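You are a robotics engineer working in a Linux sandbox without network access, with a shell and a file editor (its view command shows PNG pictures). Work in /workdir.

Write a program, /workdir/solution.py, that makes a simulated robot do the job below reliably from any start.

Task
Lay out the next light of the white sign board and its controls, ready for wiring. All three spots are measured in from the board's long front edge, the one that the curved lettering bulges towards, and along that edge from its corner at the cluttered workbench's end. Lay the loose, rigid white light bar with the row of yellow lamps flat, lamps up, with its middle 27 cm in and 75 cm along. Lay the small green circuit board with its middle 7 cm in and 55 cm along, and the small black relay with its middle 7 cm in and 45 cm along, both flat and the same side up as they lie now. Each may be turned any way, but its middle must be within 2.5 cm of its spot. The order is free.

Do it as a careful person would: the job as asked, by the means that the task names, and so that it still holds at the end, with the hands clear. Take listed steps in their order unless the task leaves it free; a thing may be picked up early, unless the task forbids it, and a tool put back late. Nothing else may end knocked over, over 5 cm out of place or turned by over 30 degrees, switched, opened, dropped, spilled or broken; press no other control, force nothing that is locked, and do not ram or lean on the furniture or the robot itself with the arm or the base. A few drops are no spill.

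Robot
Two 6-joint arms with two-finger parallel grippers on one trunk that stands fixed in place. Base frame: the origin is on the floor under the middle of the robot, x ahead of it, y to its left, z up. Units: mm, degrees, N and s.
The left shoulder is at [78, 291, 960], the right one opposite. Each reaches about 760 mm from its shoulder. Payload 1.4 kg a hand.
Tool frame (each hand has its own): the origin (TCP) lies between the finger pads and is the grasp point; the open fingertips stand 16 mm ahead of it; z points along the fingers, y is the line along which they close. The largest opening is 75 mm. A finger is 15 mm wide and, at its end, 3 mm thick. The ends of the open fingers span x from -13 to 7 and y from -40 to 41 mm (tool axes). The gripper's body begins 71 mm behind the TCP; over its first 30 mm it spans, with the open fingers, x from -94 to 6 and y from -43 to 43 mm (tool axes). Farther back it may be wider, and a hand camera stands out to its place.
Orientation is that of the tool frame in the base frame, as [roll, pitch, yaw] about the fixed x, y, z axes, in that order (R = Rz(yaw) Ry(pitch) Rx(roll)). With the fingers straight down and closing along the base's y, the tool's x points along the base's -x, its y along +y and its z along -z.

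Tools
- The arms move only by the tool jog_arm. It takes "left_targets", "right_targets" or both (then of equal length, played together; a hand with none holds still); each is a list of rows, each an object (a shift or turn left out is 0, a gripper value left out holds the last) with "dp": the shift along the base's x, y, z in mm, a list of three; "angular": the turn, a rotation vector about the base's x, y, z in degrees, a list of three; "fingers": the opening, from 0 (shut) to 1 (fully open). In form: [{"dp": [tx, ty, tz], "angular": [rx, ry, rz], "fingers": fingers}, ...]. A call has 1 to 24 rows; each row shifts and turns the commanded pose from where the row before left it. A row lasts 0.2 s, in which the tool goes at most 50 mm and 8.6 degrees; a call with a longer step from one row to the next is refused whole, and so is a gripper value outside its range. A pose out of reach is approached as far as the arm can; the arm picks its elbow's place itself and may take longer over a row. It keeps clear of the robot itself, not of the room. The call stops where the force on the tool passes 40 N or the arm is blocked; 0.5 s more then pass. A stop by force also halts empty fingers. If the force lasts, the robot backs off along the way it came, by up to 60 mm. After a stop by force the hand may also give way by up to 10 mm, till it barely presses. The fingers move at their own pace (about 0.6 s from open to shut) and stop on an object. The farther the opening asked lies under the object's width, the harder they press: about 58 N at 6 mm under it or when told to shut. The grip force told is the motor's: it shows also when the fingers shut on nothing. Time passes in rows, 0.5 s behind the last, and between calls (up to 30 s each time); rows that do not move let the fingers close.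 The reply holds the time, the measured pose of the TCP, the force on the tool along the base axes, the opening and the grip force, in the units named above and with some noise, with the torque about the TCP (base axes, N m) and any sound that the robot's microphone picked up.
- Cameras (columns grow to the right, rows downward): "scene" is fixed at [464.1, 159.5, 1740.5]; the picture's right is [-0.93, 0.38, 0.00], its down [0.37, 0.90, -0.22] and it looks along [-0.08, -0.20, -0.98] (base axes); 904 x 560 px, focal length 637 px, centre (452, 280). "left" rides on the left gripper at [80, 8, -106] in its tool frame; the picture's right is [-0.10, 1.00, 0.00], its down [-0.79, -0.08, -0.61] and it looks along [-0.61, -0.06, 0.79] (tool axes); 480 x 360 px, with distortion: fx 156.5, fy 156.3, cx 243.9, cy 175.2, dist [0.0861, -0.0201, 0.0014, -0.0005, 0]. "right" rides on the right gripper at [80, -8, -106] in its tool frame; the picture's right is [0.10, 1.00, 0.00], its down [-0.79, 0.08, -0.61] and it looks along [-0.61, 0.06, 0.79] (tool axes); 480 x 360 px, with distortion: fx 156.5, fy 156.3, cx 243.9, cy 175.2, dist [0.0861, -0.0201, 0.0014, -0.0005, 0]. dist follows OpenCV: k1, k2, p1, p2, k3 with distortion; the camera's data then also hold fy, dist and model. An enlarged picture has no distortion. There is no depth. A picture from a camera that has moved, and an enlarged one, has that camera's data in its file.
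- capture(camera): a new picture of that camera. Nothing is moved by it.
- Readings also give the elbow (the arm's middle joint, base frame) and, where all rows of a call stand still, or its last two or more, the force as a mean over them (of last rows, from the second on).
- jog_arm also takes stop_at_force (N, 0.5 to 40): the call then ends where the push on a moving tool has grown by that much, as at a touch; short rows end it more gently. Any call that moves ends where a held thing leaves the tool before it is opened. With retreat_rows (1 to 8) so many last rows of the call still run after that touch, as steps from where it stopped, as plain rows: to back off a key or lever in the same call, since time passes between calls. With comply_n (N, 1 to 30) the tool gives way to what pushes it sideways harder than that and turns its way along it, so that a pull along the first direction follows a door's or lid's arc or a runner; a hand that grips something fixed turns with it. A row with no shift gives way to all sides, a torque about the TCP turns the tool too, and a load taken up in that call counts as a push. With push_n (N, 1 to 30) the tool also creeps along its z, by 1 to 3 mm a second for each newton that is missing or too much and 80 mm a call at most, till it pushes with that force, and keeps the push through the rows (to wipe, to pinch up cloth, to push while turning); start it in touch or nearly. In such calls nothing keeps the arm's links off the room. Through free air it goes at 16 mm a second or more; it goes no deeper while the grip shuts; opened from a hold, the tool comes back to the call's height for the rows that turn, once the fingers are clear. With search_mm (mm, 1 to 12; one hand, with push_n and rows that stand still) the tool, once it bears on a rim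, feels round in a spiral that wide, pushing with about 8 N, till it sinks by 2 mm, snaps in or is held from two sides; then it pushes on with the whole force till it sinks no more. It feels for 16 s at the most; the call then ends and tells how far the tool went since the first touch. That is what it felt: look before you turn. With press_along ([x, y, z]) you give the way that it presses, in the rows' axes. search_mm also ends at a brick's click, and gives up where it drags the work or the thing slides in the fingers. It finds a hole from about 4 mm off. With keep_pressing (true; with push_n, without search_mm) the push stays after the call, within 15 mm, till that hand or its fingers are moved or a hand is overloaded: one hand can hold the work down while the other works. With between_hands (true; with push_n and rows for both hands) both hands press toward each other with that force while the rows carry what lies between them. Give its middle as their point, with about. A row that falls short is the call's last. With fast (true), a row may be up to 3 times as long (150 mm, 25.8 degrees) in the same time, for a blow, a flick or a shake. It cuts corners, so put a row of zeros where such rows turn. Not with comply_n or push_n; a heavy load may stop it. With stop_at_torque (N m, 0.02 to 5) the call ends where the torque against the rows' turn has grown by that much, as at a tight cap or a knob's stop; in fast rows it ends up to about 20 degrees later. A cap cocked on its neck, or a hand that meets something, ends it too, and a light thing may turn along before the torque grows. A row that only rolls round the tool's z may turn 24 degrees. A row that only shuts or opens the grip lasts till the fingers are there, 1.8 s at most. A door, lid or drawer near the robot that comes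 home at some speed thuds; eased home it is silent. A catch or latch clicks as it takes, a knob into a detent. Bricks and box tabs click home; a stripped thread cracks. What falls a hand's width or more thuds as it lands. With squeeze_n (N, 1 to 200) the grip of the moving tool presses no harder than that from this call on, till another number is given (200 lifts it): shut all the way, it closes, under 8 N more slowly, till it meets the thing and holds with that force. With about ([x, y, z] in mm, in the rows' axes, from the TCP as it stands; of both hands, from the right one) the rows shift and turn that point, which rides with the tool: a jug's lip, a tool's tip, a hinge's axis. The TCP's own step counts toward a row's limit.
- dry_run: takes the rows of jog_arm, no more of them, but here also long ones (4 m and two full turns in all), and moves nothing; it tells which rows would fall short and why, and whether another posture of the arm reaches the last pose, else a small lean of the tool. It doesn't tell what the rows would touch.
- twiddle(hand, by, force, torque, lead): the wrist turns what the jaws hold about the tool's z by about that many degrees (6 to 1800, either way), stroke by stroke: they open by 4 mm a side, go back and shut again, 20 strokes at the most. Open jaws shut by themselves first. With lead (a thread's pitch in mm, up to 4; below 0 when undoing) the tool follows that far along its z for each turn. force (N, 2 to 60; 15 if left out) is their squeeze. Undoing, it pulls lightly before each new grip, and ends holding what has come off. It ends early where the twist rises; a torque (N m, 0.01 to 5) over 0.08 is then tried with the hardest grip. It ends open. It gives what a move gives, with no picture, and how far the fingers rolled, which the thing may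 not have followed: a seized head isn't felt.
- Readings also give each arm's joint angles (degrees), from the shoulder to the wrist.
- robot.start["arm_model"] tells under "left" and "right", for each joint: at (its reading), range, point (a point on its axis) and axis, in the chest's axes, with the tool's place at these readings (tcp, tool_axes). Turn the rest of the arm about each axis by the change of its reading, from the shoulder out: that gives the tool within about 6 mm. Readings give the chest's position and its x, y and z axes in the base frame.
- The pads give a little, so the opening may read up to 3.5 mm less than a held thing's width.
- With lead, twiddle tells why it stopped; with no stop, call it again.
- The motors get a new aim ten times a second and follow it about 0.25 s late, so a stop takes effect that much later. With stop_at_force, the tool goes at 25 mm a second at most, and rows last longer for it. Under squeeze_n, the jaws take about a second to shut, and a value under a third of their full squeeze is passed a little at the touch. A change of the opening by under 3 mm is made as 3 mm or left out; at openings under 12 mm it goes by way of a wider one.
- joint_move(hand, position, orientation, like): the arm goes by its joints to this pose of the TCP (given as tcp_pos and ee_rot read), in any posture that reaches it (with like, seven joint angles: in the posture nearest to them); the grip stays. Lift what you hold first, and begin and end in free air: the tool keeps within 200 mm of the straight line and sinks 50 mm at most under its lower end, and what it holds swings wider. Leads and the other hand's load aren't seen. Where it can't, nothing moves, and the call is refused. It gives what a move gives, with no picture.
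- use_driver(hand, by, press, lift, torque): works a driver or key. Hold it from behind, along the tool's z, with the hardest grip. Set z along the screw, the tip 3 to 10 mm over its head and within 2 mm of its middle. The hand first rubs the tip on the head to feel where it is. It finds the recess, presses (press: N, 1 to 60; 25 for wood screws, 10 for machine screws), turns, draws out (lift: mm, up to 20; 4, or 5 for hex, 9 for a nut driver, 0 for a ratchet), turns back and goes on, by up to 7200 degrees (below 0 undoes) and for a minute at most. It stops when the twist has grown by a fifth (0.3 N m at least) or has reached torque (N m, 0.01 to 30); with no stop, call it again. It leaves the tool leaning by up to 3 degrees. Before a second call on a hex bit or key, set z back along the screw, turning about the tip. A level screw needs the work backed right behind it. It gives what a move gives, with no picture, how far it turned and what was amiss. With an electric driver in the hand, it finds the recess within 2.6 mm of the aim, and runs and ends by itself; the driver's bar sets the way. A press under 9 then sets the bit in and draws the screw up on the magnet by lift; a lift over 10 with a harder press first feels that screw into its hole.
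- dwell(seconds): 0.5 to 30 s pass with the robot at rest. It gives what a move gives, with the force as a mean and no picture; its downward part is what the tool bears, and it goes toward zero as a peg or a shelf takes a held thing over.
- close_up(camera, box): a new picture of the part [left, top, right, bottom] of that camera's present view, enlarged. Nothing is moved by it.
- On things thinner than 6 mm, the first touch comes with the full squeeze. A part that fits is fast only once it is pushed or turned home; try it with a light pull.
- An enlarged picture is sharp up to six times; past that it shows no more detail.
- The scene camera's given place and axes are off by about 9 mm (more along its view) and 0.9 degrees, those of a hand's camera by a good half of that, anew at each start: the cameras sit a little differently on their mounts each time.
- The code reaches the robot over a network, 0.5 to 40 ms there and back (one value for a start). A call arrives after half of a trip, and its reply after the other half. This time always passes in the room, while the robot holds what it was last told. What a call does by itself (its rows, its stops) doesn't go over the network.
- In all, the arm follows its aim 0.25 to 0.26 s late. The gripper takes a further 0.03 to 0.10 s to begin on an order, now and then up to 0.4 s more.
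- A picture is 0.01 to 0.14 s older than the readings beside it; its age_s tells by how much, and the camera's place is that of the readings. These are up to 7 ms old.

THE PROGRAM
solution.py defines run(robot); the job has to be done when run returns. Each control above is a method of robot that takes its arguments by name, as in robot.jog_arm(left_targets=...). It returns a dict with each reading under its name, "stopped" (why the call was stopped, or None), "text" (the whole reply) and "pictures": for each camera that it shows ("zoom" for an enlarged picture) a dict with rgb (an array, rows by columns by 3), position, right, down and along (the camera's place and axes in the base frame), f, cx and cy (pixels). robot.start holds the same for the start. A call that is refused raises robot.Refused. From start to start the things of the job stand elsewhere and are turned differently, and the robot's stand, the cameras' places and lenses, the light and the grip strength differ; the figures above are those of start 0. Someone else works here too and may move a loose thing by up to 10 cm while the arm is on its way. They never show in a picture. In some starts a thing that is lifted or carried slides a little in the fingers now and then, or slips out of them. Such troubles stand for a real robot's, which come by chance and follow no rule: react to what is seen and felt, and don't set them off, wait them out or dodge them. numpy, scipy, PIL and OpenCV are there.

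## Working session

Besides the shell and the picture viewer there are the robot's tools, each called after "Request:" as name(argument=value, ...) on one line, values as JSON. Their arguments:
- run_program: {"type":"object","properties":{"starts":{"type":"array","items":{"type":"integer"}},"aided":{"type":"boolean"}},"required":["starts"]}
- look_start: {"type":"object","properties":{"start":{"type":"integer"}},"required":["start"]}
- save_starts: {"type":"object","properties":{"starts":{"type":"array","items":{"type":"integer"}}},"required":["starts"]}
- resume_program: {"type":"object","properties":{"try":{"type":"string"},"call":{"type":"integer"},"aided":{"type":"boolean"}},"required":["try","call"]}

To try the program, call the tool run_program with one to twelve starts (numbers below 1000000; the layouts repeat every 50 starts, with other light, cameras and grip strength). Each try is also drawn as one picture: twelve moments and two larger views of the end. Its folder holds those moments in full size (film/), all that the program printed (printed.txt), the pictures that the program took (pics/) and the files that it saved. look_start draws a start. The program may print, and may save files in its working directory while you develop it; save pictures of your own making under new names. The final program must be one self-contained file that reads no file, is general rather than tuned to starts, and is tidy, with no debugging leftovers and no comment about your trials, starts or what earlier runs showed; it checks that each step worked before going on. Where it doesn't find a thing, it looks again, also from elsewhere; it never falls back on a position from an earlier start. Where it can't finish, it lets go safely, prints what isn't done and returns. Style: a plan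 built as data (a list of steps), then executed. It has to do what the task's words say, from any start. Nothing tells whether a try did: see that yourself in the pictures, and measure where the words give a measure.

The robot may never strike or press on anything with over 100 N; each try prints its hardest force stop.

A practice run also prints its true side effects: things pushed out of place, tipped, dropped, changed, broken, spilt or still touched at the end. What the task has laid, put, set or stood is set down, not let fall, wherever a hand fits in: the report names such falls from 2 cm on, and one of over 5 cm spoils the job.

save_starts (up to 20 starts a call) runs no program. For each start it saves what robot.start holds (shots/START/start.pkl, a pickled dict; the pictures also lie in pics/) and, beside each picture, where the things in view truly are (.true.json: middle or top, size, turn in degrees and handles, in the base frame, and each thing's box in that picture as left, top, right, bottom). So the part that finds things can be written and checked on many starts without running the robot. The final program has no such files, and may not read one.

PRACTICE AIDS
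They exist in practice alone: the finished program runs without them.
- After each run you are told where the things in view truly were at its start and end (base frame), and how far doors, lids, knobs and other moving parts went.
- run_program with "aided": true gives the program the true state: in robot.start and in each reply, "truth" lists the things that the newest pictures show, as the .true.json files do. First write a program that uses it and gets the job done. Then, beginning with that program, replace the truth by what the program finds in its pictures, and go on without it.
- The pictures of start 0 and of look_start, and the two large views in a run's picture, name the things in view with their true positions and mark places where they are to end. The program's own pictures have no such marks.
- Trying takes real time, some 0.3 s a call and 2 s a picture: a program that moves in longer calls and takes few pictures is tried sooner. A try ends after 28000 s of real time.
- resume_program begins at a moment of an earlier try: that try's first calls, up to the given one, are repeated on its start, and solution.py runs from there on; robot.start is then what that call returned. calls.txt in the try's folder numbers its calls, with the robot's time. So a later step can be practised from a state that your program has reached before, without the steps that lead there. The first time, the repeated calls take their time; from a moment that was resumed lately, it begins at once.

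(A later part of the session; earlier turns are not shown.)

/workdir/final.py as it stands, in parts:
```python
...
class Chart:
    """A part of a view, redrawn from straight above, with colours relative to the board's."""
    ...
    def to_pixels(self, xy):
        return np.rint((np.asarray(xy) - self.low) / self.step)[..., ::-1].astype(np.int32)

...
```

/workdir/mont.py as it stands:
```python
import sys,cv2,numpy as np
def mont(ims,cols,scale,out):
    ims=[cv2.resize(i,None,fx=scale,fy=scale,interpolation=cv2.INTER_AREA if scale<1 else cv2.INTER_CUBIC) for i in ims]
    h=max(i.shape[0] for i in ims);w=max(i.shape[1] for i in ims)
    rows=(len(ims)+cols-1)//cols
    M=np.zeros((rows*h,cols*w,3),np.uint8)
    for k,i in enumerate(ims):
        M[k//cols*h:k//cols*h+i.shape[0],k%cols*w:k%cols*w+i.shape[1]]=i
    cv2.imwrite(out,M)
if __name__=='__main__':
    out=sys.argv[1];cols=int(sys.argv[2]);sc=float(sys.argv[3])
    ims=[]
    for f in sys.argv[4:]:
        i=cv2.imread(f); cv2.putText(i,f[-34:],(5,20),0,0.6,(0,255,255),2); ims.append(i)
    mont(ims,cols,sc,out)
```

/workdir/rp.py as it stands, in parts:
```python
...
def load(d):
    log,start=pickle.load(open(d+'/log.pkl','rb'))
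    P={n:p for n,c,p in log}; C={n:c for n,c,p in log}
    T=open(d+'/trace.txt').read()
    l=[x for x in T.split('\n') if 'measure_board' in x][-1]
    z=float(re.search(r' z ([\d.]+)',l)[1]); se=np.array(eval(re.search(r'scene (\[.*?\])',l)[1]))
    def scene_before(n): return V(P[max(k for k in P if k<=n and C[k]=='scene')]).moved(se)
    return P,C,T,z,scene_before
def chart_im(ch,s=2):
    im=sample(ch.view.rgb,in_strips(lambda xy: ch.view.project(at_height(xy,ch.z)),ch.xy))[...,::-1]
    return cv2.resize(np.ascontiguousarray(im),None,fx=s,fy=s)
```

```bash
cd /workdir && cat src/a_vision.py src/b_things.py
```

```text
"""Lay out the light bar, the circuit board and the relay on the sign board.

The pen marks on the board tie the scene camera and the hand cameras into one frame, in which
the front edge, its corner and the things are measured. Each thing is then pinched and set down
on its spot, or first drawn within reach, and everything is measured again after every move.
Lengths are in mm, angles in degrees.
"""
import copy
from collections import namedtuple

import cv2
import numpy as np
from scipy.optimize import least_squares
from scipy.spatial.transform import Rotation


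# ---- Cameras, and placing them by the marks on the board ----


def turn(vector):
    """Rotation matrix of a rotation vector."""
    return cv2.Rodrigues(np.radians(np.asarray(vector, float)))[0]


def rotvec(matrix):
    return Rotation.from_matrix(matrix).as_rotvec(degrees=True)


def blur(image, sigma):
    return cv2.GaussianBlur(image, (0, 0), sigma)


def disc(size):
    return cv2.getStructuringElement(cv2.MORPH_ELLIPSE, (size, size))


def at_height(xy, z):
    xy = np.asarray(xy, float)
    return np.concatenate([xy, np.full(xy.shape[:-1] + (1,), float(z))], -1)


def in_strips(function, grid):
    """A function of a large grid of points, worked out strip by strip to save memory."""
    return np.concatenate([function(strip).astype(np.float32) for strip in np.array_split(grid, 16)])


def sample(image, pixels):
    return cv2.remap(image, pixels, None, cv2.INTER_LINEAR)


class View:
    """A picture with its camera: maps between pixels and the base frame."""

    def __init__(self, picture):
        self.rgb = np.asarray(picture["rgb"])
        self.height, self.width = self.rgb.shape[:2]
        self.place = np.array(picture["position"], float)
        axes = np.array([picture["right"], picture["down"], picture["along"]], float).T
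        self.axes = Rotation.from_matrix(axes).as_matrix()
        self.focal = np.array([picture["f"], picture.get("fy", picture["f"])], float)
        self.centre = np.array([picture["cx"], picture["cy"]], float) - 0.5
        self.dist = np.array(picture.get("dist", np.zeros(5)), float)

    def moved(self, delta):
        """The same picture, its camera shifted by delta[:3] and turned by delta[3:]."""
        other = copy.copy(self)
        other.place = self.place + delta[:3]
        other.axes = turn(delta[3:]) @ self.axes
        return other

    def move_to(self, other):
        return np.r_[other.place - self.place, rotvec(other.axes @ self.axes.T)]

    def distort(self, xy):
        if not self.dist.any():
            return xy
        k1, k2, p1, p2, k3 = self.dist
        x, y = xy[..., 0], xy[..., 1]
        r2 = np.minimum(x * x + y * y, 4.0)
        gain = 1 + r2 * (k1 + r2 * (k2 + r2 * k3))
        return np.stack([x * gain + 2 * p1 * x * y + p2 * (r2 + 2 * x * x),
                         y * gain + 2 * p2 * x * y + p1 * (r2 + 2 * y * y)], -1)

    def project(self, points):
        local = (np.asarray(points, float) - self.place) @ self.axes
        xy = np.clip(local[..., :2] / np.maximum(local[..., 2:], 1e-3), -20, 20)
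        return self.distort(xy) * self.focal + self.centre

    def rays(self, pixels):
        """Directions of pixels in the camera's own axes."""
        seen = (np.asarray(pixels, float) - self.centre) / self.focal
        xy = seen
        for _ in range(6 if self.dist.any() else 0):
            xy = xy + seen - self.distort(xy)
        return at_height(xy, 1)

    def hit(self, rays, z):
        rays = rays @ self.axes.T
        return self.place + rays * (z - self.place[2]) / np.minimum(rays[..., 2:], -1e-3)

    def on_plane(self, pixels, z):
        return self.hit(self.rays(pixels), z)

    def contains(self, pixels, margin):
        return ((pixels >= margin) & (pixels < np.array([self.width, self.height]) - margin)).all(-1)


class MarkedView(View):
    """A view with the board's flat pen marks drawn out as local contrast."""

    rays_by_lens = {}

    def __init__(self, picture):
        super().__init__(picture)
        log = np.log(blur(self.rgb.astype(np.float32), 0.6) + 4)
        grey = log.mean(2)
        paper = cv2.morphologyEx(np.exp(blur(grey, 0.6)), cv2.MORPH_CLOSE, disc(7))
        level = cv2.threshold(paper.clip(0, 255).astype(np.uint8), 0, 255, cv2.THRESH_OTSU)[0]
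        white = (paper > 0.6 * np.median(paper[paper >= level])).astype(np.float32)
        tint = blur(log[..., 2] - log[..., 0], 0.7)
        tint -= blur(tint * white, 25) / np.maximum(blur(white, 25), 1e-3)
        white = cv2.erode(white, disc(7))
        raised = (np.abs(tint) > 0.17) & (white > 0)
        self.usable = white * (1 - cv2.dilate(raised.astype(np.uint8), disc(33 if not self.dist.any() else 9)))
        ink = blur(grey * white, 3.5) / np.maximum(blur(white, 3.5), 1e-3) - grey
        self.ink = np.tanh(ink / 0.15) * self.usable

    def fine_rays(self):
        """Rays through the picture at twice its resolution; the same for all pictures of one lens."""
        lens = (*self.focal, *self.centre, *self.dist)
        if lens not in self.rays_by_lens:
            u, v = ((np.arange(2 * size) + 0.5) / 2 - 0.5 for size in (self.width, self.height))
            self.rays_by_lens[lens] = in_strips(self.rays, np.stack(np.meshgrid(u, v), -1))
        return self.rays_by_lens[lens]


Matches = namedtuple("Matches", "pixels ref_pixels weights")


def warp_ink(view, ref, z):
    """The reference picture's marks as the view would show them, and where they are usable."""
    def in_reference(rays):
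        points = view.hit(rays, z)
        steep = view.place[2] - z > 0.16 * np.linalg.norm(points - view.place, axis=-1, keepdims=True)
        return np.where(steep, ref.project(points), -9)

    pixels = in_strips(in_reference, view.fine_rays())
    return [cv2.resize(sample(image, pixels), (view.width, view.height), interpolation=cv2.INTER_AREA)
            for image in (ref.ink, ref.usable)]


def patch_centres(ink, usable, half, count):
    """Well spread places with the strongest marks."""
    size = (2 * half + 1,) * 2
    gx, gy = np.gradient(ink)
    strength = cv2.blur(gx * gx + gy * gy, (half + 1,) * 2) * (cv2.blur(usable, size) > 0.6)
    strength[:half + 1] = strength[-half - 1:] = strength[:, :half + 1] = strength[:, -half - 1:] = 0
    if strength.max() <= 0:
        return np.zeros((0, 2), int)
    centres = []
    while len(centres) < count:
        v, u = np.unravel_index(strength.argmax(), strength.shape)
        if strength[v, u] < 2e-4:
            break
        centres.append((u, v))
        cv2.circle(strength, (int(u), int(v)), half, 0, -1)
    return np.array(centres, int).reshape(-1, 2)


def correlate(image, template, centres, half, reach):
    """For each centre, how well the template's patch fits the image at every shift."""
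    padded = np.pad(image, half + reach)
    side = 2 * (half + reach) + 1
    scores = []
    for u, v in centres:
        patch = template[v - half:v + half + 1, u - half:u + half + 1]
        window = padded[v:v + side, u:u + side]
        patch = patch - patch.mean()
        product = cv2.matchTemplate(window, patch, cv2.TM_CCORR)
        power = cv2.matchTemplate(window * window, np.ones_like(patch), cv2.TM_CCORR)
        scores.append(product / np.sqrt((np.maximum(power, 0) + 0.1) * ((patch ** 2).sum() + 1e-6)))
    return np.array(scores)


def pose_jacobian(view, points):
    base = view.project(points)
    return np.stack([(view.moved(0.1 * e).project(points) - base) / 0.1 for e in np.eye(6)], -1)


def align_roughly(view, ref, z, spread):
    """The camera move, likely under the spread, that lays the most patches on their marks."""
    half, reach = 15, 36
    warped, usable = warp_ink(view, ref, z)
    warped = blur(warped, 1.3)
    centres = patch_centres(warped, usable, half, 90)
    if len(centres) < 6:
        return view, 0.0
    scores = np.maximum(correlate(blur(view.ink, 1.3), warped, centres, half, reach), 0) ** 2
    side = 2 * reach + 1
    flat = scores.reshape(len(centres), -1)
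    peaks = np.stack(np.unravel_index(flat.argmax(1), (side, side))[::-1], -1) - reach
    jac = pose_jacobian(view, view.on_plane(centres, z)) * spread
    rng = np.random.default_rng(0)
    odds = flat.max(1) ** 2 + 1e-6
    picks = rng.choice(len(centres), (1500, 3), p=odds / odds.sum())
    a, b = jac[picks].reshape(-1, 6, 6), peaks[picks].reshape(-1, 6, 1)
    at = a.transpose(0, 2, 1)
    moves = np.linalg.solve(at @ a + 2 * np.eye(6), at @ b)[..., 0]
    cells = np.clip(np.rint(np.einsum("kij,nj->nki", jac, moves)).astype(int) + reach, 0, side - 1)
    total = scores[np.arange(len(centres)), cells[..., 1], cells[..., 0]].sum(1)
    total -= 0.1 * (moves ** 2).sum(1)
    return view.moved(moves[total.argmax()] * spread), total.max() / (len(centres) + 20)


def match_marks(view, ref, z, reach):
    """Pixels that show the same mark in both pictures, with weights across each mark."""
    half = 10
    warped, usable = warp_ink(view, ref, z)
    warped, seen = blur(warped * view.usable, 0.8), blur(view.ink * usable, 0.8)
    centres = patch_centres(warped, usable * view.usable, half, 140)
    gy, gx = np.gradient(warped)
    origins, pixels, weights = [], [], []
    for (u, v), score in zip(centres, correlate(seen, warped, centres, half, reach)):
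        dv, du = np.array(np.unravel_index(score.argmax(), score.shape)) - reach
        if score.max() < 0.6 or max(abs(du), abs(dv)) == reach:
            continue
        window = np.s_[v - half:v + half + 1, u - half:u + half + 1]
        grad = np.stack([gx[window].ravel(), gy[window].ravel()], -1)
        tensor = grad.T @ grad
        patch = warped[window].ravel()
        found = np.array([u + du, v + dv], float)
        for _ in range(2):
            there = cv2.getRectSubPix(seen, (2 * half + 1,) * 2, tuple(found)).ravel()
            there = (there - there.mean()) * patch.std() / (there.std() + 1e-6)
            found += np.linalg.solve(tensor + 0.03 * np.trace(tensor) * np.eye(2),
                                     grad.T @ (patch - patch.mean() - there))
        values, vectors = np.linalg.eigh(tensor)
        origins.append((u, v))
        pixels.append(found)
        weights.append(vectors.T * np.sqrt(np.maximum(values, 0) / values[1])[:, None] * score.max() ** 2)
    origins = np.array(origins, float).reshape(-1, 2)
    return Matches(np.array(pixels).reshape(-1, 2), ref.project(view.on_plane(origins, z)),
                   np.array(weights).reshape(-1, 2, 2))


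def mismatch(view, ref, z, matches):
    """Weighted distances, in pixels, between the matched marks and their predictions."""
    off = view.project(ref.on_plane(matches.ref_pixels, z)) - matches.pixels
    return np.einsum("kij,kj->ki", matches.weights, off)


def soften(off, scale=0.2):
    """Residuals whose squares grow only slowly for false matches."""
    square = (off ** 2).sum(1, keepdims=True) / scale ** 2 + 1e-9
    return (off / scale * np.sqrt(np.log1p(square) / square)).ravel()


def register(view, ref, z, spread):
    """Correct a view's camera by the marks that it shares with the reference."""
    delta = view.move_to(align_roughly(view, ref, z, spread)[0])
    for reach, scale in ((8, 1.5), (5, 0.6), (3, 0.3), (2, 0.2)):
        matches = match_marks(view.moved(delta), ref, z, reach)
        if len(matches.pixels) < 5:
            return view, matches, 0
        delta = least_squares(
            lambda d: np.r_[soften(mismatch(view.moved(d), ref, z, matches), scale), d / spread],
            delta, x_scale=spread).x
    fitted = view.moved(delta)
    good = int((np.linalg.norm(mismatch(fitted, ref, z, matches), axis=1) < 0.4).sum())
    return fitted, matches, good


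# ---- Finding the things ----

Thing = namedtuple("Thing", "name size inward along")
Pose = namedtuple("Pose", "xy yaw")

# size: length, width and the height of the sides that the fingers pinch
BAR = Thing("light bar", (240, 14, 6), 270, 750)
CIRCUIT = Thing("circuit board", (40, 20, 2), 70, 550)
RELAY = Thing("relay", (24, 19, 9), 70, 450)
THINGS = (RELAY, CIRCUIT, BAR)
BAR_MARKS = np.r_[np.linspace(-105, 85, 12), 110]  # lamps and pad, from the bar's middle


def heading(yaw):
    return np.array([np.cos(np.radians(yaw)), np.sin(np.radians(yaw))])


def bearing(vector):
    return float(np.degrees(np.arctan2(vector[1], vector[0])))


def wrap(angle, period=360):
    return (angle + period / 2) % period - period / 2


def outline(pose, length, width):
    corners = np.array([[1, 1], [1, -1], [-1, -1], [-1, 1]]) * (length / 2, width / 2)
    return pose.xy + corners @ np.array([heading(pose.yaw), heading(pose.yaw + 90)])


class Chart:
    """A part of a view, redrawn from straight above, with colours relative to the board's."""

    def __init__(self, view, z, low, high, step=1.0):
        self.view, self.z, self.low, self.step = view, z, np.array(low, float), step
        axes = [np.arange(a, b, step).astype(np.float32) for a, b in zip(low, high)]
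        self.xy = np.stack(np.meshgrid(*axes, indexing="ij"), -1)
        pixels = in_strips(lambda xy: view.project(at_height(xy, z)), self.xy)
        self.seen = view.contains(pixels, 2)
        rgb = sample(view.rgb.astype(np.float32), pixels) + 2
        grey = blur(rgb.mean(2), 1 / step)
        white = np.percentile(grey[self.seen], 85) if self.seen.any() else 255.0
        near = cv2.dilate(grey, np.ones((self.cells(41),) * 2, np.uint8))
        paper = (self.seen & (grey > 0.6 * white) & (grey > 0.72 * near)).astype(np.float32)
        box = (self.cells(71),) * 2
        mean = (rgb * paper[..., None]).sum((0, 1)) / (paper.sum() + 1) + 1
        local = ((cv2.blur(rgb * paper[..., None], box) + 0.01 * mean)
                 / (cv2.blur(paper, box)[..., None] + 0.01))
        log = np.log(rgb / local)
        self.light = np.exp(log.mean(2))
        self.green = log[..., 1] - (log[..., 0] + log[..., 2]) / 2
        self.warm = (log[..., 0] + log[..., 1]) / 2 - log[..., 2]
        self.blue = log[..., 2] - log[..., 0]

    def cells(self, mm):
        return int(mm / self.step) // 2 * 2 + 1

    def to_xy(self, pixels):
        return self.low + np.asarray(pixels, float).reshape(-1, 2)[:, ::-1] * self.step

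    def to_pixels(self, xy):
        return np.rint((np.asarray(xy) - self.low) / self.step)[..., ::-1].astype(np.int32)

    def region(self, polygon):
        mask = np.zeros(self.seen.shape, np.uint8)
        return cv2.fillConvexPoly(mask, self.to_pixels(polygon), 1) > 0

    def shadow(self, points):
        """Where points above the board appear in this chart."""
        place = self.view.place
        return place[:2] + (points[:, :2] - place[:2]) * (place[2] - self.z) / (place[2] - points[:, 2:])


def silhouette(chart, thing, pose):
    base = outline(pose, *thing.size[:2])
    corners = np.vstack([base, chart.shadow(at_height(base, chart.z + thing.size[2]))])
    return corners[cv2.convexHull((corners - pose.xy).astype(np.float32), returnPoints=False).ravel()]


def outside_by(polygon, points):
    """Signed distances of points from a counter-clockwise convex polygon."""
    edges = np.roll(polygon, -1, 0) - polygon
    normals = edges[:, ::-1] * (1, -1) / (np.linalg.norm(edges, axis=1, keepdims=True) + 1e-9)
    return (points @ normals.T - (polygon * normals).sum(1)).max(1)


def dark_blobs(chart, level):
    """What is black or green, without pen marks and small holes."""
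    dark = chart.seen & ((chart.light < level) | (blur(chart.green, 1 / chart.step) > 0.12))
    dark &= blur(chart.warm, 0.5 / chart.step) < 0.6
    dark = cv2.morphologyEx(dark.astype(np.uint8), cv2.MORPH_CLOSE, disc(chart.cells(2)))
    contours = cv2.findContours(dark, cv2.RETR_LIST, cv2.CHAIN_APPROX_SIMPLE)[0]
    cv2.drawContours(dark, [c for c in contours if cv2.contourArea(c) * chart.step ** 2 < 60], -1, 1, -1)
    return cv2.morphologyEx(dark, cv2.MORPH_OPEN, disc(chart.cells(9)))


def find_block(chart, thing, board, level):
    """The dark blob on the board that best fits the thing's colour and silhouette, or None."""
    dark = dark_blobs(chart, level)
    best, least = None, 1.6
    for contour in cv2.findContours(dark, cv2.RETR_LIST, cv2.CHAIN_APPROX_NONE)[0]:
        rim = chart.to_xy(contour)
        middle = rim.mean(0)
        expected = cv2.contourArea(silhouette(chart, thing, Pose(middle, 0)).astype(np.float32))
        if board.depth(middle) < 0 or not 0.55 < cv2.contourArea(contour) * chart.step ** 2 / expected < 1.7:
            continue
        inside = cv2.drawContours(np.zeros_like(dark), [contour], 0, 1, -1)
        around = (cv2.dilate(inside, disc(chart.cells(17))) > inside)
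        if (chart.light[around] > 0.65).mean() < 0.45 or not chart.seen[around].all():
            continue
        if (np.median(chart.green[inside > 0]) > 0.06) != (thing is CIRCUIT):
            continue

        def misfit(p):
            return outside_by(silhouette(chart, thing, Pose(middle + p[:2], p[2])), rim) - p[3]

        start = middle - silhouette(chart, thing, Pose(middle, 0)).mean(0)
        for yaw in (10, 55, 100, 145):
            fit = least_squares(misfit, np.r_[start, yaw, 0], loss="soft_l1", f_scale=0.5,
                                x_scale=(1, 1, 4, 1), xtol=1e-4, ftol=1e-4)
            error = np.abs(fit.fun).mean() + 0.3 * abs(fit.x[3])
            if error < least:
                best, least = Pose(middle + fit.x[:2], fit.x[2]), error
    return best


def warm_spots(chart):
    """Small warm-coloured spots on light ground, placed at the height of the bar's top."""
    warm = blur(chart.warm * (chart.light > 0.22) * chart.seen, 1.5 / chart.step)
    warm = cv2.morphologyEx(warm, cv2.MORPH_TOPHAT, disc(chart.cells(19)))
    bright = blur(chart.light, 8 / chart.step) > 0.6
    peaks = (warm == cv2.dilate(warm, disc(chart.cells(15)))) & (warm > 0.09) & bright
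    core = np.maximum(warm - 0.5 * cv2.dilate(warm, disc(chart.cells(13))), 0)
    window = (chart.cells(11),) * 2
    spots = cv2.blur(chart.xy * core[..., None], window)[peaks] / cv2.blur(core, window)[peaks][:, None]
    place = chart.view.place
    return place[:2] + (spots[np.argsort(-warm[peaks])[:100]] - place[:2]) * (1 - BAR.size[2] / (place[2] - chart.z))


def longest_row(spots):
    """Which of the spots make the longest straight row that has no wide gap."""
    row = np.zeros(len(spots), bool)
    for i, first in enumerate(spots):
        for second in spots[i + 1:]:
            span = np.linalg.norm(second - first)
            if not 45 < span < BAR.size[0]:
                continue
            way = (second - first) / span
            along, across = (spots - first) @ way, (spots - first) @ (-way[1], way[0])
            members = (np.abs(across) < 2.5) & (along > -1) & (along < span + 1)
            if members.sum() > row.sum() and np.diff(np.sort(along[members])).max() < 48:
                row = members
    return row


def bar_fits(row, needed):
    """Score, pose and apparent scale for each way in which a row matches the bar's lamps and pad."""
    middle = row.mean(0)
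    axis = np.linalg.svd(row - middle)[2][0]
    for way in (axis, -axis):
        along = (row - middle) @ way
        for shift in (along[:, None] - BAR_MARKS).ravel():
            spots, marks = np.nonzero(np.abs(along[:, None] - shift - BAR_MARKS) < 4.5)
            if len(spots) >= needed:
                scale, centre = np.polyfit(BAR_MARKS[marks], along[spots], 1)
                scatter = np.std(along[spots] - scale * BAR_MARKS[marks])
                if scatter < 1.5:
                    yield len(spots) - scatter, Pose(middle + way * centre, bearing(way)), scale


def measure_bar(chart, expected=None):
    """The bar's pose and its apparent scale, or two Nones; part of the bar will do where it is expected."""
    spots, needed = warm_spots(chart), len(BAR_MARKS) - 1
    if expected:
        spots, needed = spots[np.abs((spots - expected.xy) @ heading(expected.yaw + 90)) < 20], 4
    fits = [(-np.inf, None, None)]
    for _ in range(3):
        row = longest_row(spots)
        if row.sum() >= needed:
            fits += [(score - (np.linalg.norm(pose.xy - expected.xy) / 30 if expected else 0), pose, scale)
                     for score, pose, scale in bar_fits(spots[row], needed)]
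        spots = spots[~row]
    return max(fits, key=lambda fit: fit[0])[1:]


def find(chart, thing, board):
    if thing is BAR:
        return measure_bar(chart)[0]
    return next(filter(None, (find_block(chart, thing, board, level) for level in (0.52, 0.38, 0.72))), None)


def lies_at(view, z, thing, pose):
    """Whether a hand's close view shows the thing at this pose."""
    reach = thing.size[0] / 2 + 50
    chart = Chart(view, z, pose.xy - reach, pose.xy + reach, 0.7)
    if thing is BAR:
        seen = measure_bar(chart, pose)[0]
        return seen is not None and np.linalg.norm(seen.xy - pose.xy) < 6 and abs(wrap(seen.yaw - pose.yaw, 180)) < 8
    gap = outside_by(silhouette(chart, thing, pose), chart.xy.reshape(-1, 2))
    inside, around = chart.light.ravel()[gap < -3], chart.light.ravel()[(gap > 4) & (gap < 8)]
    level = 0.3 * np.median(inside) + 0.7 * np.median(around)
    return (np.median(inside) < 0.85 * np.median(around) and (inside < level).mean() > 0.85
            and (around < (np.median(inside) + level) / 2).mean() < 0.25)
```

```bash
cd /workdir && cat src/c_board.py debug_tail.py tr.sh rp.py; ls runs | tail -30
```

```text
# ---- Measuring the board ----

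SCENE_SPREAD = np.array([6, 6, 9, 0.55, 0.55, 0.55])  # likely errors of a camera's place and axes
HAND_SPREAD = np.array([7, 7, 7, 3, 3, 3])
SEARCH_SPREAD = np.array([15, 15, 15, 3.5, 3.5, 3.5])
ENOUGH_MARKS = 25
WORK_AREA = (230, -560), (900, 640)  # what the two arms can cover, as low and high corner


def board_height(scene, view):
    """The height at which a hand picture's marks agree best with the scene picture's."""
    fits = [(*align_roughly(view, scene, z, SEARCH_SPREAD), z) for z in view.place[2] - np.geomspace(170, 480, 12)]
    fitted, _, z = max(fits, key=lambda fit: fit[1])
    return z + view.place[2] - fitted.place[2]


def bar_ends(view, z):
    """The pixels of the bar's two ends, or None."""
    pose, scale = measure_bar(Chart(view, z, *WORK_AREA))
    if pose is None:
        return None
    half = heading(pose.yaw) * scale * BAR.size[0] / 2
    return view.project(at_height([pose.xy - half, pose.xy + half], z + BAR.size[2]))


def adjust_cameras(scene, views, z):
    """Fit all cameras and the board's height to the shared marks, with the bar as a ruler."""
    cameras = [scene] + views
    fitted, pairs = [scene], []
    for view in views:
        found, matches, good = register(view, scene, z, SEARCH_SPREAD)
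        fitted.append(found if good >= ENOUGH_MARKS else None)
        if good >= ENOUGH_MARKS:
            pairs.append((len(fitted) - 1, 0, matches))
    placed = [i for i in range(1, len(cameras)) if fitted[i] is not None]
    if not placed:
        return None
    for i in range(1, len(cameras)):
        others = sorted((j for j in placed if j != i),
                        key=lambda j: np.linalg.norm(cameras[j].place - cameras[i].place))
        for j in others[:2]:
            found, matches, good = register(fitted[i] or cameras[i], fitted[j], z, SEARCH_SPREAD)
            if good >= ENOUGH_MARKS:
                fitted[i] = fitted[i] or found
                pairs.append((i, j, matches))
    spread = np.array([SCENE_SPREAD] + [HAND_SPREAD] * len(views))
    start = [np.zeros(6) if f is None else c.move_to(f) for c, f in zip(cameras, fitted)]
    ruler = bar_ends(scene, z)

    def residuals(x):
        deltas = x[:-1].reshape(-1, 6)
        moved = [camera.moved(delta) for camera, delta in zip(cameras, deltas)]
        marks = [soften(mismatch(moved[i], moved[j], x[-1], matches)) for i, j, matches in pairs]
        if ruler is not None:
            ends = moved[0].on_plane(ruler, x[-1] + BAR.size[2])
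            marks.append([(np.linalg.norm(ends[0] - ends[1]) - BAR.size[0]) / 0.3])
        return np.concatenate(marks + [(deltas / spread).ravel()])

    x = least_squares(residuals, np.r_[np.ravel(start), z], x_scale=np.r_[spread.ravel(), 10], max_nfev=40).x
    deltas = x[:-1].reshape(-1, 6)
    return deltas[0], [v.moved(d) if f else None for v, d, f in zip(views, deltas[1:], fitted[1:])], x[-1]


def fit_line(points, tolerance=2.0):
    """Point, direction and supporting points of the line that most of the points lie on."""
    if len(points) < 30:
        return None
    pairs = points[np.random.default_rng(0).integers(len(points), size=(200, 2))]
    ways = pairs[:, 1] - pairs[:, 0]
    normals = ways[:, ::-1] * (1, -1) / (np.linalg.norm(ways, axis=1, keepdims=True) + 1e-9)
    near = np.abs(normals @ points.T - (normals * pairs[:, 0]).sum(1)[:, None]) < tolerance
    support = points[near[np.argmax(near.sum(1) * (np.linalg.norm(ways, axis=1) > 20))]]
    middle = support.mean(0)
    return middle, np.linalg.svd(support - middle, full_matrices=False)[2][0], support


def edge_points(view, z, axis):
    """Where the board begins, going along the base's x (axis 0) or y (axis 1)."""
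    chart = Chart(view, z, (150, -950), (750, 600), 1.5)
    white = cv2.morphologyEx((chart.seen & (chart.light > 0.62)).astype(np.uint8), cv2.MORPH_CLOSE, disc(3))
    white = cv2.morphologyEx(white, cv2.MORPH_OPEN, disc(3))
    count, labels, stats, _ = cv2.connectedComponentsWithStats(white, connectivity=4)
    if count < 2:
        return np.zeros((0, 2))
    board = labels == 1 + stats[1:, cv2.CC_STAT_AREA].argmax()
    board, seen, xy = (np.swapaxes(a, 0, axis) for a in (board, chart.seen, chart.xy))
    first, lines = board.argmax(0), np.arange(board.shape[1])
    points = xy[first, lines][(first > 4) & seen[first - 4, lines]]
    points[:, axis] -= chart.step / 2
    return points


class Board(namedtuple("Board", "corner inward along z")):
    """The frame in which the task measures."""

    def depth(self, xy):
        """How far in from the front edge places lie."""
        return (xy - self.corner) @ self.inward

    def spot(self, thing):
        return self.corner + thing.inward * self.inward + thing.along * self.along


def find_board(views, z):
    """The front edge, which faces the robot, and its corner at the workbench's end, on the right."""
    fronts = [edge_points(view, z, 0) for view in views]
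    front = fit_line(np.vstack(fronts), 2.5)
    if front is None or np.ptp(front[2][:, 1]) < 400:
        return None
    along = front[1] * np.sign(front[1][1])
    inward = np.array([along[1], -along[0]])
    corners = []
    for view, own in zip(views, fronts):
        points = edge_points(view, z, 1)
        depth = (points - front[0]) @ inward
        end = fit_line(points[(depth > 8) & (depth < 130)])
        if end is None or len(end[2]) < 35 or abs(end[1] @ inward) < 0.9:
            continue
        corner = end[0] - end[1] * ((end[0] - front[0]) @ inward) / (end[1] @ inward)
        on_front = own[np.abs((own - front[0]) @ inward) < 6]
        if len(on_front) and abs(((on_front - corner) @ along).min()) < 12:
            corners.append((np.linalg.norm(view.place - at_height(corner, z)) / view.focal[0], corner))
    last = (front[2] @ along).min()
    corners = [(grain, corner) for grain, corner in corners if corner @ along < last + 15]
    if not corners:
        return None
    grain, places = zip(*corners)
    return Board(np.average(places, axis=0, weights=np.array(grain) ** -2), inward, along, z)


# ---------------- development only ----------------
import pickle as _pk, time as _tm
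np.set_printoptions(precision=1, suppress=True, linewidth=250)
_LOG = []
_F = open('trace.txt', 'w')
def _t(*a):
    print(*a, file=_F, flush=True)
class _Rec:
    def __init__(s, r): s._r = r; s.start = r.start; s.Refused = r.Refused; s.n = 0
    def __getattr__(s, k):
        f = getattr(s._r, k)
        def g(**kw):
            r = f(**kw); s.n += 1
            if k in ('capture', 'close_up'): _LOG.append((s.n, list(r['pictures'])[0], list(r['pictures'].values())[0]))
            if k == 'jog_arm':
                h = 'left' if 'left_targets' in kw else 'right'; rows = kw[h + '_targets']
                extra = [l for l in r['text'].split('\n') if ':' not in l or l.split(':')[0] not in r or 'sound' in l]
                if r['stopped'] or extra: _t('      !', s.n, r['stopped'], extra)
                if VERBOSE: _t('      .', s.n, h, len(rows), np.sum([x.get('dp', [0, 0, 0]) for x in rows], 0), r[h + '_tcp_pos'], r[h + '_ee_rot'], r[h + '_opening'], r[h + '_wrist_force'])
            return r
        return g
VERBOSE = True
def _fmt(a):
    if isinstance(a, Arm): return a.side
    if isinstance(a, Stance): return f'{a.arm.side}@{a.xy} yaw {wrap(a.yaw):.0f} lean {a.lean} roll {a.roll}'
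    if isinstance(a, (Thing,)): return a.name
    if isinstance(a, (Carry, Drag)): return a.thing.name
    if isinstance(a, (int, float)): return f'{a:.0f}'
    return ''
def execute(job, plan):
    for action, arguments in plan:
        a = arguments[0] if arguments else None
        arm = a if isinstance(a, Arm) else a.arm if isinstance(a, Stance) else a.pick.arm if isinstance(a, (Carry, Drag)) else None
        try:
            action(job, *arguments)
        except Trouble as e:
            _t('   TROUBLE', e); raise
        finally:
            s = f'{job.robot.n:3d} {action.__name__} ' + ' '.join(_fmt(x) for x in arguments)
            if arm and job.board:
                tip, tool = arm.pose()
                if isinstance(a, Stance): s += f' | err {(tip - a.tip(job.board.z)) @ turn([0, 0, a.yaw])} {rotvec(tool @ a.tool.T) @ turn([0, 0, a.yaw])}'
                else: s += f' | h {tip[2] - job.board.z:.1f}'
                if action.__name__ == 'pinch': s += f' perr {(tip - a.pick.tip(job.board.z)) @ turn([0, 0, a.pick.yaw])}'
                s += f' op {arm.opening} {arm.reading[arm.side + "_grip_force"]}'
                if action.__name__ in ('check_aim', 'locate_hand'): s += f' shift {arm.shift} skew {rotvec(arm.skew)}'
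            if action.__name__ == 'measure_board' and job.board:
                s += f'{job.board.corner} {bearing(job.board.inward):.2f} z {job.board.z:.2f} scene {np.round(job.scene_error, 2).tolist()} tips {np.array([(x.tip_in_camera - x.read_tip_in_camera) @ x.tool_in_camera for x in job.arms]).ravel()}'
            if action.__name__ not in ('search', 'look_from_above', 'open_fingers', 'check_hold'): _t(s)
_reg = register
def register(*a):
    r = _reg(*a); _t(f'      reg {r[2]}/{len(r[1].pixels)}'); return r
_nm = next_move
def next_move(job):
    _t(job.robot.n, 'THINGS', [(t.name, p.xy, round(wrap(p.yaw)), round(float(job.off_spot(t)), 1)) for t, p in job.poses.items()])
    t0 = _tm.process_time(); m = _nm(job)
    if m: _t('MOVE', type(m).__name__, m.thing.name, f'cost {m.cost:.0f}', _fmt(m.pick), '->', m.laid.xy, round(wrap(m.laid.yaw)), m.grip if isinstance(m, Carry) and 0 else '', f'{_tm.process_time() - t0:.1f}s')
    return m
_run = run
def run(robot):
    try: _run(_Rec(robot))
    finally:
        _pk.dump((_LOG, robot.start), open('log.pkl', 'wb')); _t('cpu', _tm.process_time())
#!/bin/bash
# usage: tr.sh runprefix
for d in /workdir/runs/$1_start*; do echo "== $(basename $d)"; grep -E 'MOVE|TROUBLE|measure_b|THINGS' $d/trace.txt | sed -E "s/array//g; s/circuit board/pcb/g; s/light bar/bar/g; s/ roll 0//; s/Carry //; s/scene \[[^]]*\]//" | awk '/THINGS/{n=gsub(/\047/,"")/2; if(n<3)print "MISSING", $0; next}{print}' | cut -c1-${2:-130}; done
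from dev import *
import re
def load(d):
    log,start=pickle.load(open(d+'/log.pkl','rb'))
    P={n:p for n,c,p in log}; C={n:c for n,c,p in log}
    T=open(d+'/trace.txt').read()
    l=[x for x in T.split('\n') if 'measure_board' in x][-1]
    z=float(re.search(r' z ([\d.]+)',l)[1]); se=np.array(eval(re.search(r'scene (\[.*?\])',l)[1]))
    def scene_before(n): return V(P[max(k for k in P if k<=n and C[k]=='scene')]).moved(se)
    return P,C,T,z,scene_before
def chart_im(ch,s=2):
    im=sample(ch.view.rgb,in_strips(lambda xy: ch.view.project(at_height(xy,ch.z)),ch.xy))[...,::-1]
    return cv2.resize(np.ascontiguousarray(im),None,fx=s,fy=s)
008_start19
008_start52
008_start54
008_start57
009_start18
010_start18
011_start19
012_start17
012_start18
012_start2
012_start52
012_start57
012_start7
013_start20
013_start21
013_start22
013_start23
013_start24
013_start25
013_start26
013_start27
014_start28
014_start29
014_start30
014_start31
014_start32
014_start33
014_start34
014_start35
015_start31
```

```bash
cd /workdir && grep -n "" runs/014_start31/trace.txt | sed -n '/MOVE Carry light bar/,$p' | cut -c1-190 | head -60; ls runs/014_start31 runs/015_start31 runs/015_start31/pics
```

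```text
129:MOVE Carry light bar cost 41 left@[434.4 276. ] yaw -90 lean 10 roll 0 -> [544.3 139.5] 117  0.5s
130:      . 100 left 3 [0 0 0] [234.8, 509.9, 986.7] [-177.6, 10.9, -147.1] 34.3 [0.6, 1.3, -0.6]
131:      . 101 left 18 [ 176.8 -248.3  -68.9] [409.4, 262.3, 920.5] [178.1, 11.4, 87.3] 34.3 [-5.6, 1.9, -2.0]
132:101 hover left@[434.4 276. ] yaw -90 lean 10 roll 0 80 | err [ -2.3 -29.8  82.7] [-0.5  0.   0.6] op 34.3 0.0
133:      reg 99/106
134:103 check_aim light bar | h 84.9 op 34.3 0.0 shift [-7.8  5.1  1.2] skew [-0.8  2.6  2.8]
135:      . 104 left 2 [ 26.4   4.7 -45.1] [436.8, 264.1, 876.7] [177.3, 9.8, 85.9] 34.3 [-1.2, 1.3, 0.5]
136:104 hover left@[434.4 276. ] yaw -90 lean 10 roll 0 40 | err [ 2.7 -4.3 41.2] [ 0.1 -0.7 -0.5] op 34.3 0.1
137:      reg 98/115
138:106 check_aim light bar | h 40.9 op 34.3 0.0 shift [-7.4  3.9  0.8] skew [-0.9  2.4  2.7]
139:      . 107 left 2 [  4.   4. -21.] [443.7, 267.1, 859.2] [176.7, 9.1, 86.1] 34.3 [-0.9, -0.5, 2.3]
140:      . 108 left 1 [-2.3  0.5 -4.3] [440.2, 267.3, 852.2] [178.1, 9.0, 86.5] 34.3 [-2.7, -0.6, 0.6]
141:      . 109 left 2 [ 0.6  0.5 -8.4] [443.0, 267.7, 846.1] [177.4, 8.9, 86.4] 34.3 [1.0, 0.0, 1.9]
142:      . 110 left 1 [-1.1  0.  -4. ] [441.3, 267.8, 842.2] [177.3, 8.8, 86.4] 34.3 [-0.9, -0.1, 1.2]
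143:      . 111 left 1 [-0.3 -0.  -4. ] [442.1, 267.5, 838.3] [177.2, 8.8, 86.4] 34.3 [-0.1, -1.3, 0.8]
144:      . 112 left 1 [-0.7  0.1 -4. ] [442.2, 267.6, 838.1] [177.2, 8.8, 86.4] 34.6 [5.1, 0.3, 5.6]
145:      . 113 left 1 [-0.7  0.1 -4. ] [442.1, 267.5, 837.9] [177.0, 8.8, 86.5] 34.6 [3.5, -1.2, 7.8]
146:113 descend left@[434.4 276. ] yaw -90 lean 10 roll 0 | err [0.2 1.4 2.1] [0.6 0.2 0. ] op 34.6 0.1
147:      . 114 left 4 [0 0 0] [437.8, 267.5, 837.9] [177.3, 8.8, 86.9] 13.3 [-0.1, -1.0, 3.8]
148:114 pinch light bar | h 2.1 perr [ 0.2 -3.   2.1] op 13.3 15.0
149:      . 115 left 4 [ 3.   0.3 24.9] [438.5, 269.5, 848.1] [178.2, 8.6, 86.5] 13.3 [2.1, -0.1, -0.8]
150:      . 116 left 1 [ 1.9 -1.4 11.8] [437.4, 270.3, 853.5] [178.8, 8.8, 86.7] 13.0 [-2.1, 0.5, -3.7]
151:      . 117 left 1 [ 2.8 -2.   7.5] [441.8, 268.5, 861.8] [177.7, 8.8, 86.5] 13.0 [-0.4, 0.0, -2.0]
152:117 lift light bar | h 26.0 op 13.0 19.9
153:      ! 118 stopped in row 4 (left hand): the held thing left the tool; the commanded pose is now the measured one []
154:      . 118 left 6 [ 53.6 -51.5   0.6] [473.6, 243.5, 871.6] [175.9, 9.6, 93.1] 0.0 [1.3, 0.5, 0.3]
155:   TROUBLE the left arm stopped in row 4 (left hand): the held thing left the tool; the commanded pose is now the measured one
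156:118 transport light bar | h 35.7 op 0.0 38.0
157:      . 119 left 3 [0 0 0] [473.6, 243.8, 871.6] [175.9, 9.6, 93.2] 20.0 [0.4, 0.3, -1.1]
158:      . 120 left 3 [ 0.  0. 30.] [470.8, 244.1, 894.6] [176.8, 9.4, 93.3] 20.0 [-0.3, 0.6, -2.4]
159:      . 121 left 5 [-24.5   2.9  57. ] [447.4, 247.0, 951.6] [176.3, 9.5, 93.1] 20.0 [-1.7, 2.0, -3.3]
160:      . 122 left 17 [-207.2  271.    34.1] [244.7, 517.6, 990.6] [179.7, 12.8, -148.4] 20.0 [0.0, -0.7, -1.5]
161:      . 123 right 1 [-2.8 -1.6 -4.1] [243.1, -522.8, 986.4] [-177.7, 10.2, 148.6] 48.1 [0.5, 2.7, -0.3]
162:      . 125 left 11 [ 150.7 -265.    -4.9] [389.5, 253.1, 986.7] [178.6, 12.6, 170.5] 20.0 [1.1, -0.1, 0.8]
163:      reg 91/97
164:      . 128 left 2 [-10.1  45.6  -1.4] [383.5, 296.1, 983.6] [178.5, 11.8, 177.1] 20.0 [3.6, -0.9, 1.2]
165:      reg 87/93
166:      . 131 left 7 [   0.4 -173.7    1.9] [381.2, 124.2, 989.2] [177.6, 12.3, 148.5] 20.0 [-4.9, 2.9, -3.5]
167:      reg 110/115
168:      . 134 left 13 [214.8 169.5  -3.1] [598.1, 293.5, 988.6] [178.7, 31.6, 176.4] 20.0 [-14.1, -0.7, -5.4]
169:      reg 94/101
170:      . 137 left 13 [-214.   167.3    0.2] [382.6, 458.3, 987.4] [179.8, 13.2, -155.1] 20.0 [-1.4, -1.7, -0.6]
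171:      reg 73/79
172:      . 140 left 19 [ 207.  -335.9   -1.8] [589.3, 125.7, 988.1] [176.7, 36.0, 157.8] 20.0 [-8.7, 2.7, -4.2]
173:      reg 74/85
174:      . 143 left 10 [  7.4 333.4   2.3] [596.8, 456.6, 987.7] [178.7, 37.5, -166.0] 20.0 [-10.7, -3.1, -4.9]
175:      reg 64/74
176:      . 146 left 19 [-360.6   69.1    2.5] [236.5, 524.8, 987.0] [179.0, 12.9, -146.6] 20.0 [-2.6, -5.7, -4.4]
177:      . 147 right 17 [144.8 399.5  -3.7] [386.5, -124.6, 981.3] [-179.5, 7.6, -147.8] 48.1 [-6.7, -4.0, -3.6]
178:      reg 92/98
179:      . 150 right 9 [209.4   3.5   3.2] [595.0, -120.0, 983.7] [179.7, 33.6, -157.8] 48.1 [7.5, 2.1, 2.3]
180:      reg 54/72
181:      . 153 right 13 [-213.3 -181.6   -2. ] [383.4, -301.3, 979.7] [-178.9, 9.1, -176.3] 48.1 [-3.5, 0.8, -1.7]
182:      reg 80/87
183:      . 156 right 7 [213.1  -1.2   3.7] [594.1, -303.6, 988.9] [-179.6, 27.9, -176.6] 48.1 [-9.8, 0.2, -2.5]
184:      reg 70/75
185:      . 159 right 21 [-354.8 -219.8  -11.7] [241.6, -522.4, 972.1] [-179.1, 9.4, 148.0] 48.1 [0.2, -0.6, 1.3]
186:159 THINGS [('relay', array([ 342.8, -157.2]), 117, 2.0), ('circuit board', array([344.1, -60.2]), 128, 1.6)]
187:cpu 34.019069629
runs/014_start31:
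calls.txt
film
film.png
log.pkl
pics
printed.txt
solution.py
trace.txt

runs/015_start31:
calls.txt
film
film.png
p.pkl
pics
printed.txt
solution.py

runs/015_start31/pics:
138_left.json
138_left.png
142_left.json
142_left.png
144_left.json
144_left.png
146_left.json
146_left.png
149_left.json
149_left.png
151_left.json
151_left.png
153_left.json
153_left.png
155_left.json
155_left.png
```

View /workdir/runs/014_start31/film.png

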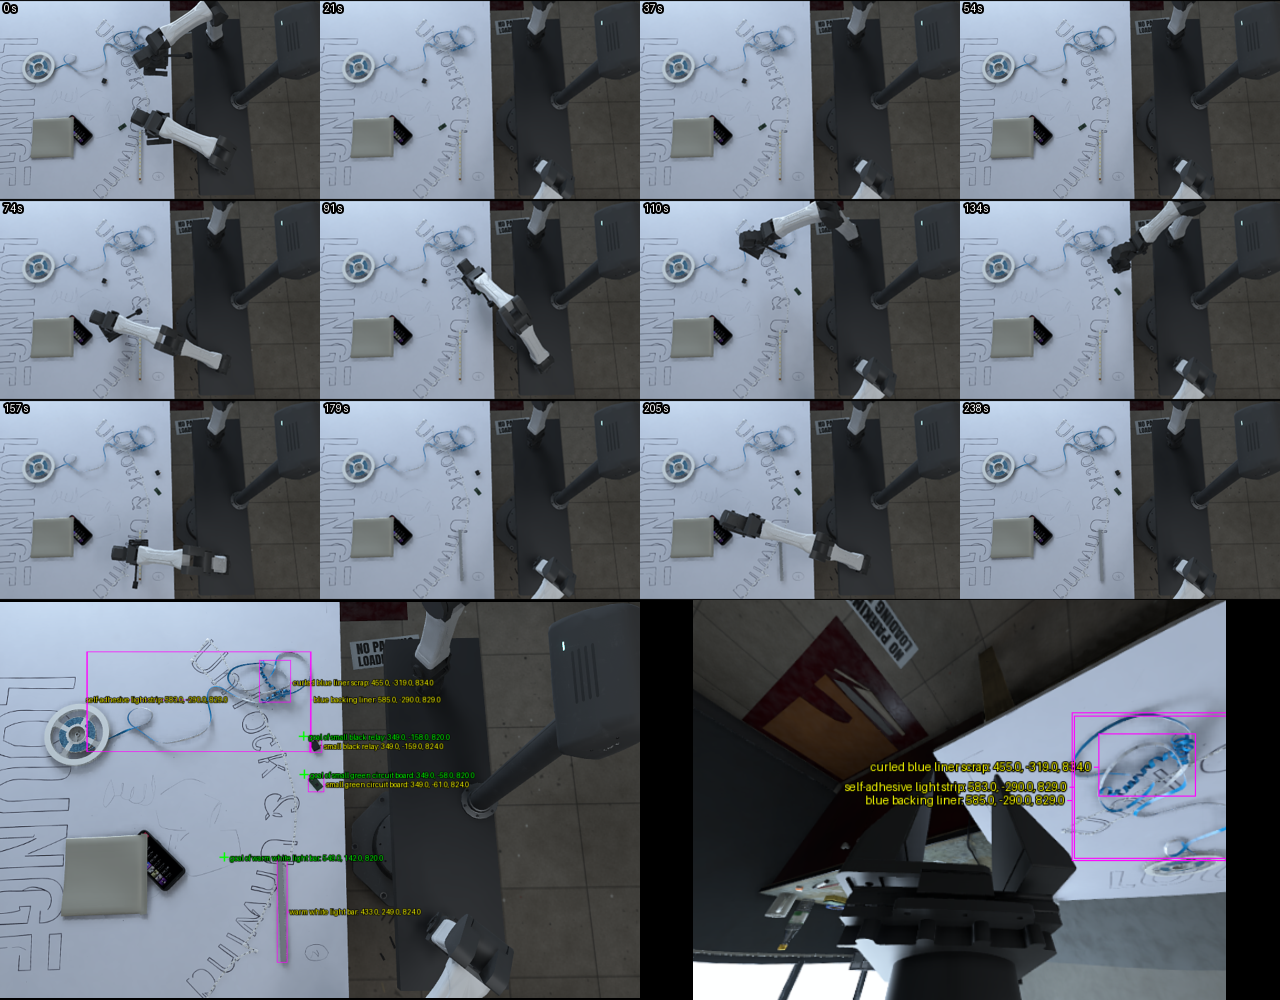

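```bash
cd /workdir && cat runs/015_start31/solution.py; grep -h -B3 -A1 "left the tool" runs/*/trace.txt | grep -E "lift|!|pinch|transport" | cut -c1-150 | head -60
```

```text
import pickle, numpy as np
def run(robot):
    L=[]
    def cap(t):
        p=robot.capture(camera='left')['pictures']['left']; L.append((t,p['rgb']))
    def jog(rows,**k):
        r=robot.jog_arm(left_targets=rows,**k); print(r['time'],r['left_tcp_pos'],r['left_opening'],r['left_grip_force'],r['stopped']); return r
    cap('pinched')
    jog([{'dp':[0.75,0,6.2]}]*4); jog([{'dp':[1.9,-1.4,11.8]}]); jog([{'dp':[2.8,-2,7.5]}]); cap('lifted')
    for i in range(2):
        r=robot.dwell(seconds=2); print(r['time'],r['left_opening'],r['left_grip_force']); cap('dwell')
    for i in range(4):
        jog([{'dp':[9,-8.6,0],'angular':[0,0,1.5]}]*3); cap('moved')
    pickle.dump(L,open('p.pkl','wb'))
106 pinch circuit board | h 2.3 op 19.0 16.6
108 lift circuit board | h 28.3 op 19.0 16.5
      ! 109 stopped in row 6 (left hand): the held thing left the tool; the commanded pose is now the measured one []
 61 pinch circuit board | h 1.5 op 19.1 17.1
      ! 63 stopped in row 2 (right hand): the held thing left the tool; the commanded pose is now the measured one []
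 63 lift circuit board | h 23.6 op 0.0 27.2
106 lift light bar | h 24.2 op 12.9 20.0
      ! 107 stopped in row 6 (left hand): the held thing left the tool; the commanded pose is now the measured one []
107 transport light bar | h 34.6 op 0.0 39.6
104 lift light bar | h 22.3 op 13.2 15.9
      ! 105 stopped in row 6 (left hand): the held thing left the tool; the commanded pose is now the measured one []
105 transport light bar | h 33.2 op 0.0 24.1
 68 pinch circuit board | h 0.8 op 39.1 16.6
      ! 70 stopped in row 1 (left hand): the held thing left the tool; the commanded pose is now the measured one []
 70 lift circuit board | h 19.1 op 26.0 0.0
142 lift light bar | h 25.0 op 13.1 16.5
      ! 144 stopped in row 6 (left hand): the held thing left the tool; the commanded pose is now the measured one []
144 transport light bar | h 33.7 op 0.0 23.6
 75 lift circuit board | h 23.9 op 39.2 16.6
      ! 76 stopped in row 6 (right hand): the held thing left the tool; the commanded pose is now the measured one []
 76 transport circuit board | h 21.5 op 24.1 0.1
113 pinch light bar | h 0.9 perr [1.8 0.3 0.9] op 13.0 17.1
      ! 116 stopped in row 1 (left hand): the held thing left the tool; the commanded pose is now the measured one []
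116 lift light bar | h 19.2 op 0.0 16.0
 75 lift circuit board | h 21.5 op 19.1 16.3
      ! 76 stopped in row 6 (right hand): the held thing left the tool; the commanded pose is now the measured one []
 76 transport circuit board | h 29.2 op 0.0 28.0
 71 pinch circuit board | h 4.0 perr [ 3.4 -1.7  4. ] op 7.0 16.2
      ! 72 stopped in row 1 (left hand): the held thing left the tool; the commanded pose is now the measured one []
161 lift circuit board | h 25.2 op 39.0 16.8
      ! 162 stopped in row 6 (left hand): the held thing left the tool; the commanded pose is now the measured one []
162 transport circuit board | h 29.8 op 15.6 0.0
117 lift light bar | h 26.0 op 13.0 19.9
      ! 118 stopped in row 4 (left hand): the held thing left the tool; the commanded pose is now the measured one []
118 transport light bar | h 35.7 op 0.0 38.0
```

```bash
cd /workdir && cat dev.py && cat > t16.py <<'EOF'
from rp import *
P,C,T,z,sb=load('runs/014_start31')
print([(n,C[n]) for n in P])
ims=[]
for n in (99,124):
    ch=Chart(sb(n),z,(330,80),(560,430))
    ims.append(chart_im(ch,2))
    ims.append(cv2.resize(cv2.cvtColor((np.clip(ch.light,0,1.25)*200).astype(np.uint8),cv2.COLOR_GRAY2BGR),None,fx=2,fy=2))
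    i=ch.to_pixels([430,250]); print(np.round(ch.light[i[1]-20:i[1]+25,i[0]-40:i[0]+40].mean(1),2).tolist())
cv2.imwrite('my/a.png',np.vstack([np.hstack(ims[:2]),np.hstack(ims[2:])]))
EOF
python3 t16.py
```

```text
import pickle,time,sys,glob,os
exec(''.join(open(f'/workdir/src/{n}.py').read() for n in['a_vision','b_things','c_board','d_arm','e_plan','f_job']))
from rect import truth
from mont import mont
np.set_printoptions(precision=1,suppress=True,linewidth=200)
def V(p):
    return MarkedView(p)
def overlay(v,ref,z=820):
    w,u=warp_ink(v,ref,z)
    im=(np.stack([v.ink,w,w],-1)*-200+200).clip(0,255)*(0.6+0.2*u+0.2*v.usable)[...,None]
    return im.astype(np.uint8)
NM={BAR:'warm white light bar',CIRCUIT:'small green circuit board',RELAY:'small black relay'}
[(5, 'right'), (8, 'right'), (11, 'right'), (16, 'left'), (19, 'left'), (22, 'left'), (24, 'scene'), (25, 'scene'), (29, 'left'), (32, 'left'), (49, 'left'), (62, 'scene'), (67, 'right'), (70, 'right'), (88, 'right'), (99, 'scene'), (103, 'left'), (106, 'left'), (124, 'scene'), (127, 'left'), (130, 'left'), (133, 'left'), (136, 'left'), (139, 'left'), (142, 'left'), (145, 'left'), (149, 'right'), (152, 'right'), (155, 'right'), (158, 'right')]
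[1.0399999618530273, 1.0399999618530273, 1.0399999618530273, 1.0299999713897705, 1.0199999809265137, 1.0099999904632568, 0.9900000095367432, 0.9700000286102295, 0.949999988079071, 0.9300000071525574, 0.9200000166893005, 0.9100000262260437, 0.8999999761581421, 0.8899999856948853, 0.8799999952316284, 0.8700000047683716, 0.8600000143051147, 0.7699999809265137, 0.7099999785423279, 0.9599999785423279, 1.0800000429153442, 1.0399999618530273, 0.9900000095367432, 0.949999988079071, 0.9599999785423279, 0.9700000286102295, 0.9700000286102295, 1.0, 1.0399999618530273, 1.090000033378601, 1.0299999713897705, 0.7300000190734863, 0.7799999713897705, 1.0199999809265137, 1.0, 0.9800000190734863, 0.9800000190734863, 0.9900000095367432, 0.9900000095367432, 0.9900000095367432, 0.9900000095367432, 1.0099999904632568, 1.0099999904632568, 1.0099999904632568, 1.0199999809265137]
[1.0199999809265137, 1.0099999904632568, 1.0, 0.9800000190734863, 0.9599999785423279, 0.9200000166893005, 0.8899999856948853, 0.8600000143051147, 0.8399999737739563, 0.8199999928474426, 0.800000011920929, 0.7900000214576721, 0.7699999809265137, 0.75, 0.7599999904632568, 0.7599999904632568, 0.75, 0.7400000095367432, 0.7400000095367432, 0.7400000095367432, 0.7400000095367432, 0.7400000095367432, 0.7400000095367432, 0.7400000095367432, 0.7400000095367432, 0.7300000190734863, 0.7200000286102295, 0.7400000095367432, 0.7900000214576721, 0.8700000047683716, 0.9300000071525574, 0.9300000071525574, 0.9300000071525574, 0.9399999976158142, 0.9599999785423279, 0.9800000190734863, 1.0, 1.0099999904632568, 1.0099999904632568, 1.0099999904632568, 1.0199999809265137, 1.0299999713897705, 1.0199999809265137, 1.0199999809265137, 1.0199999809265137]
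```

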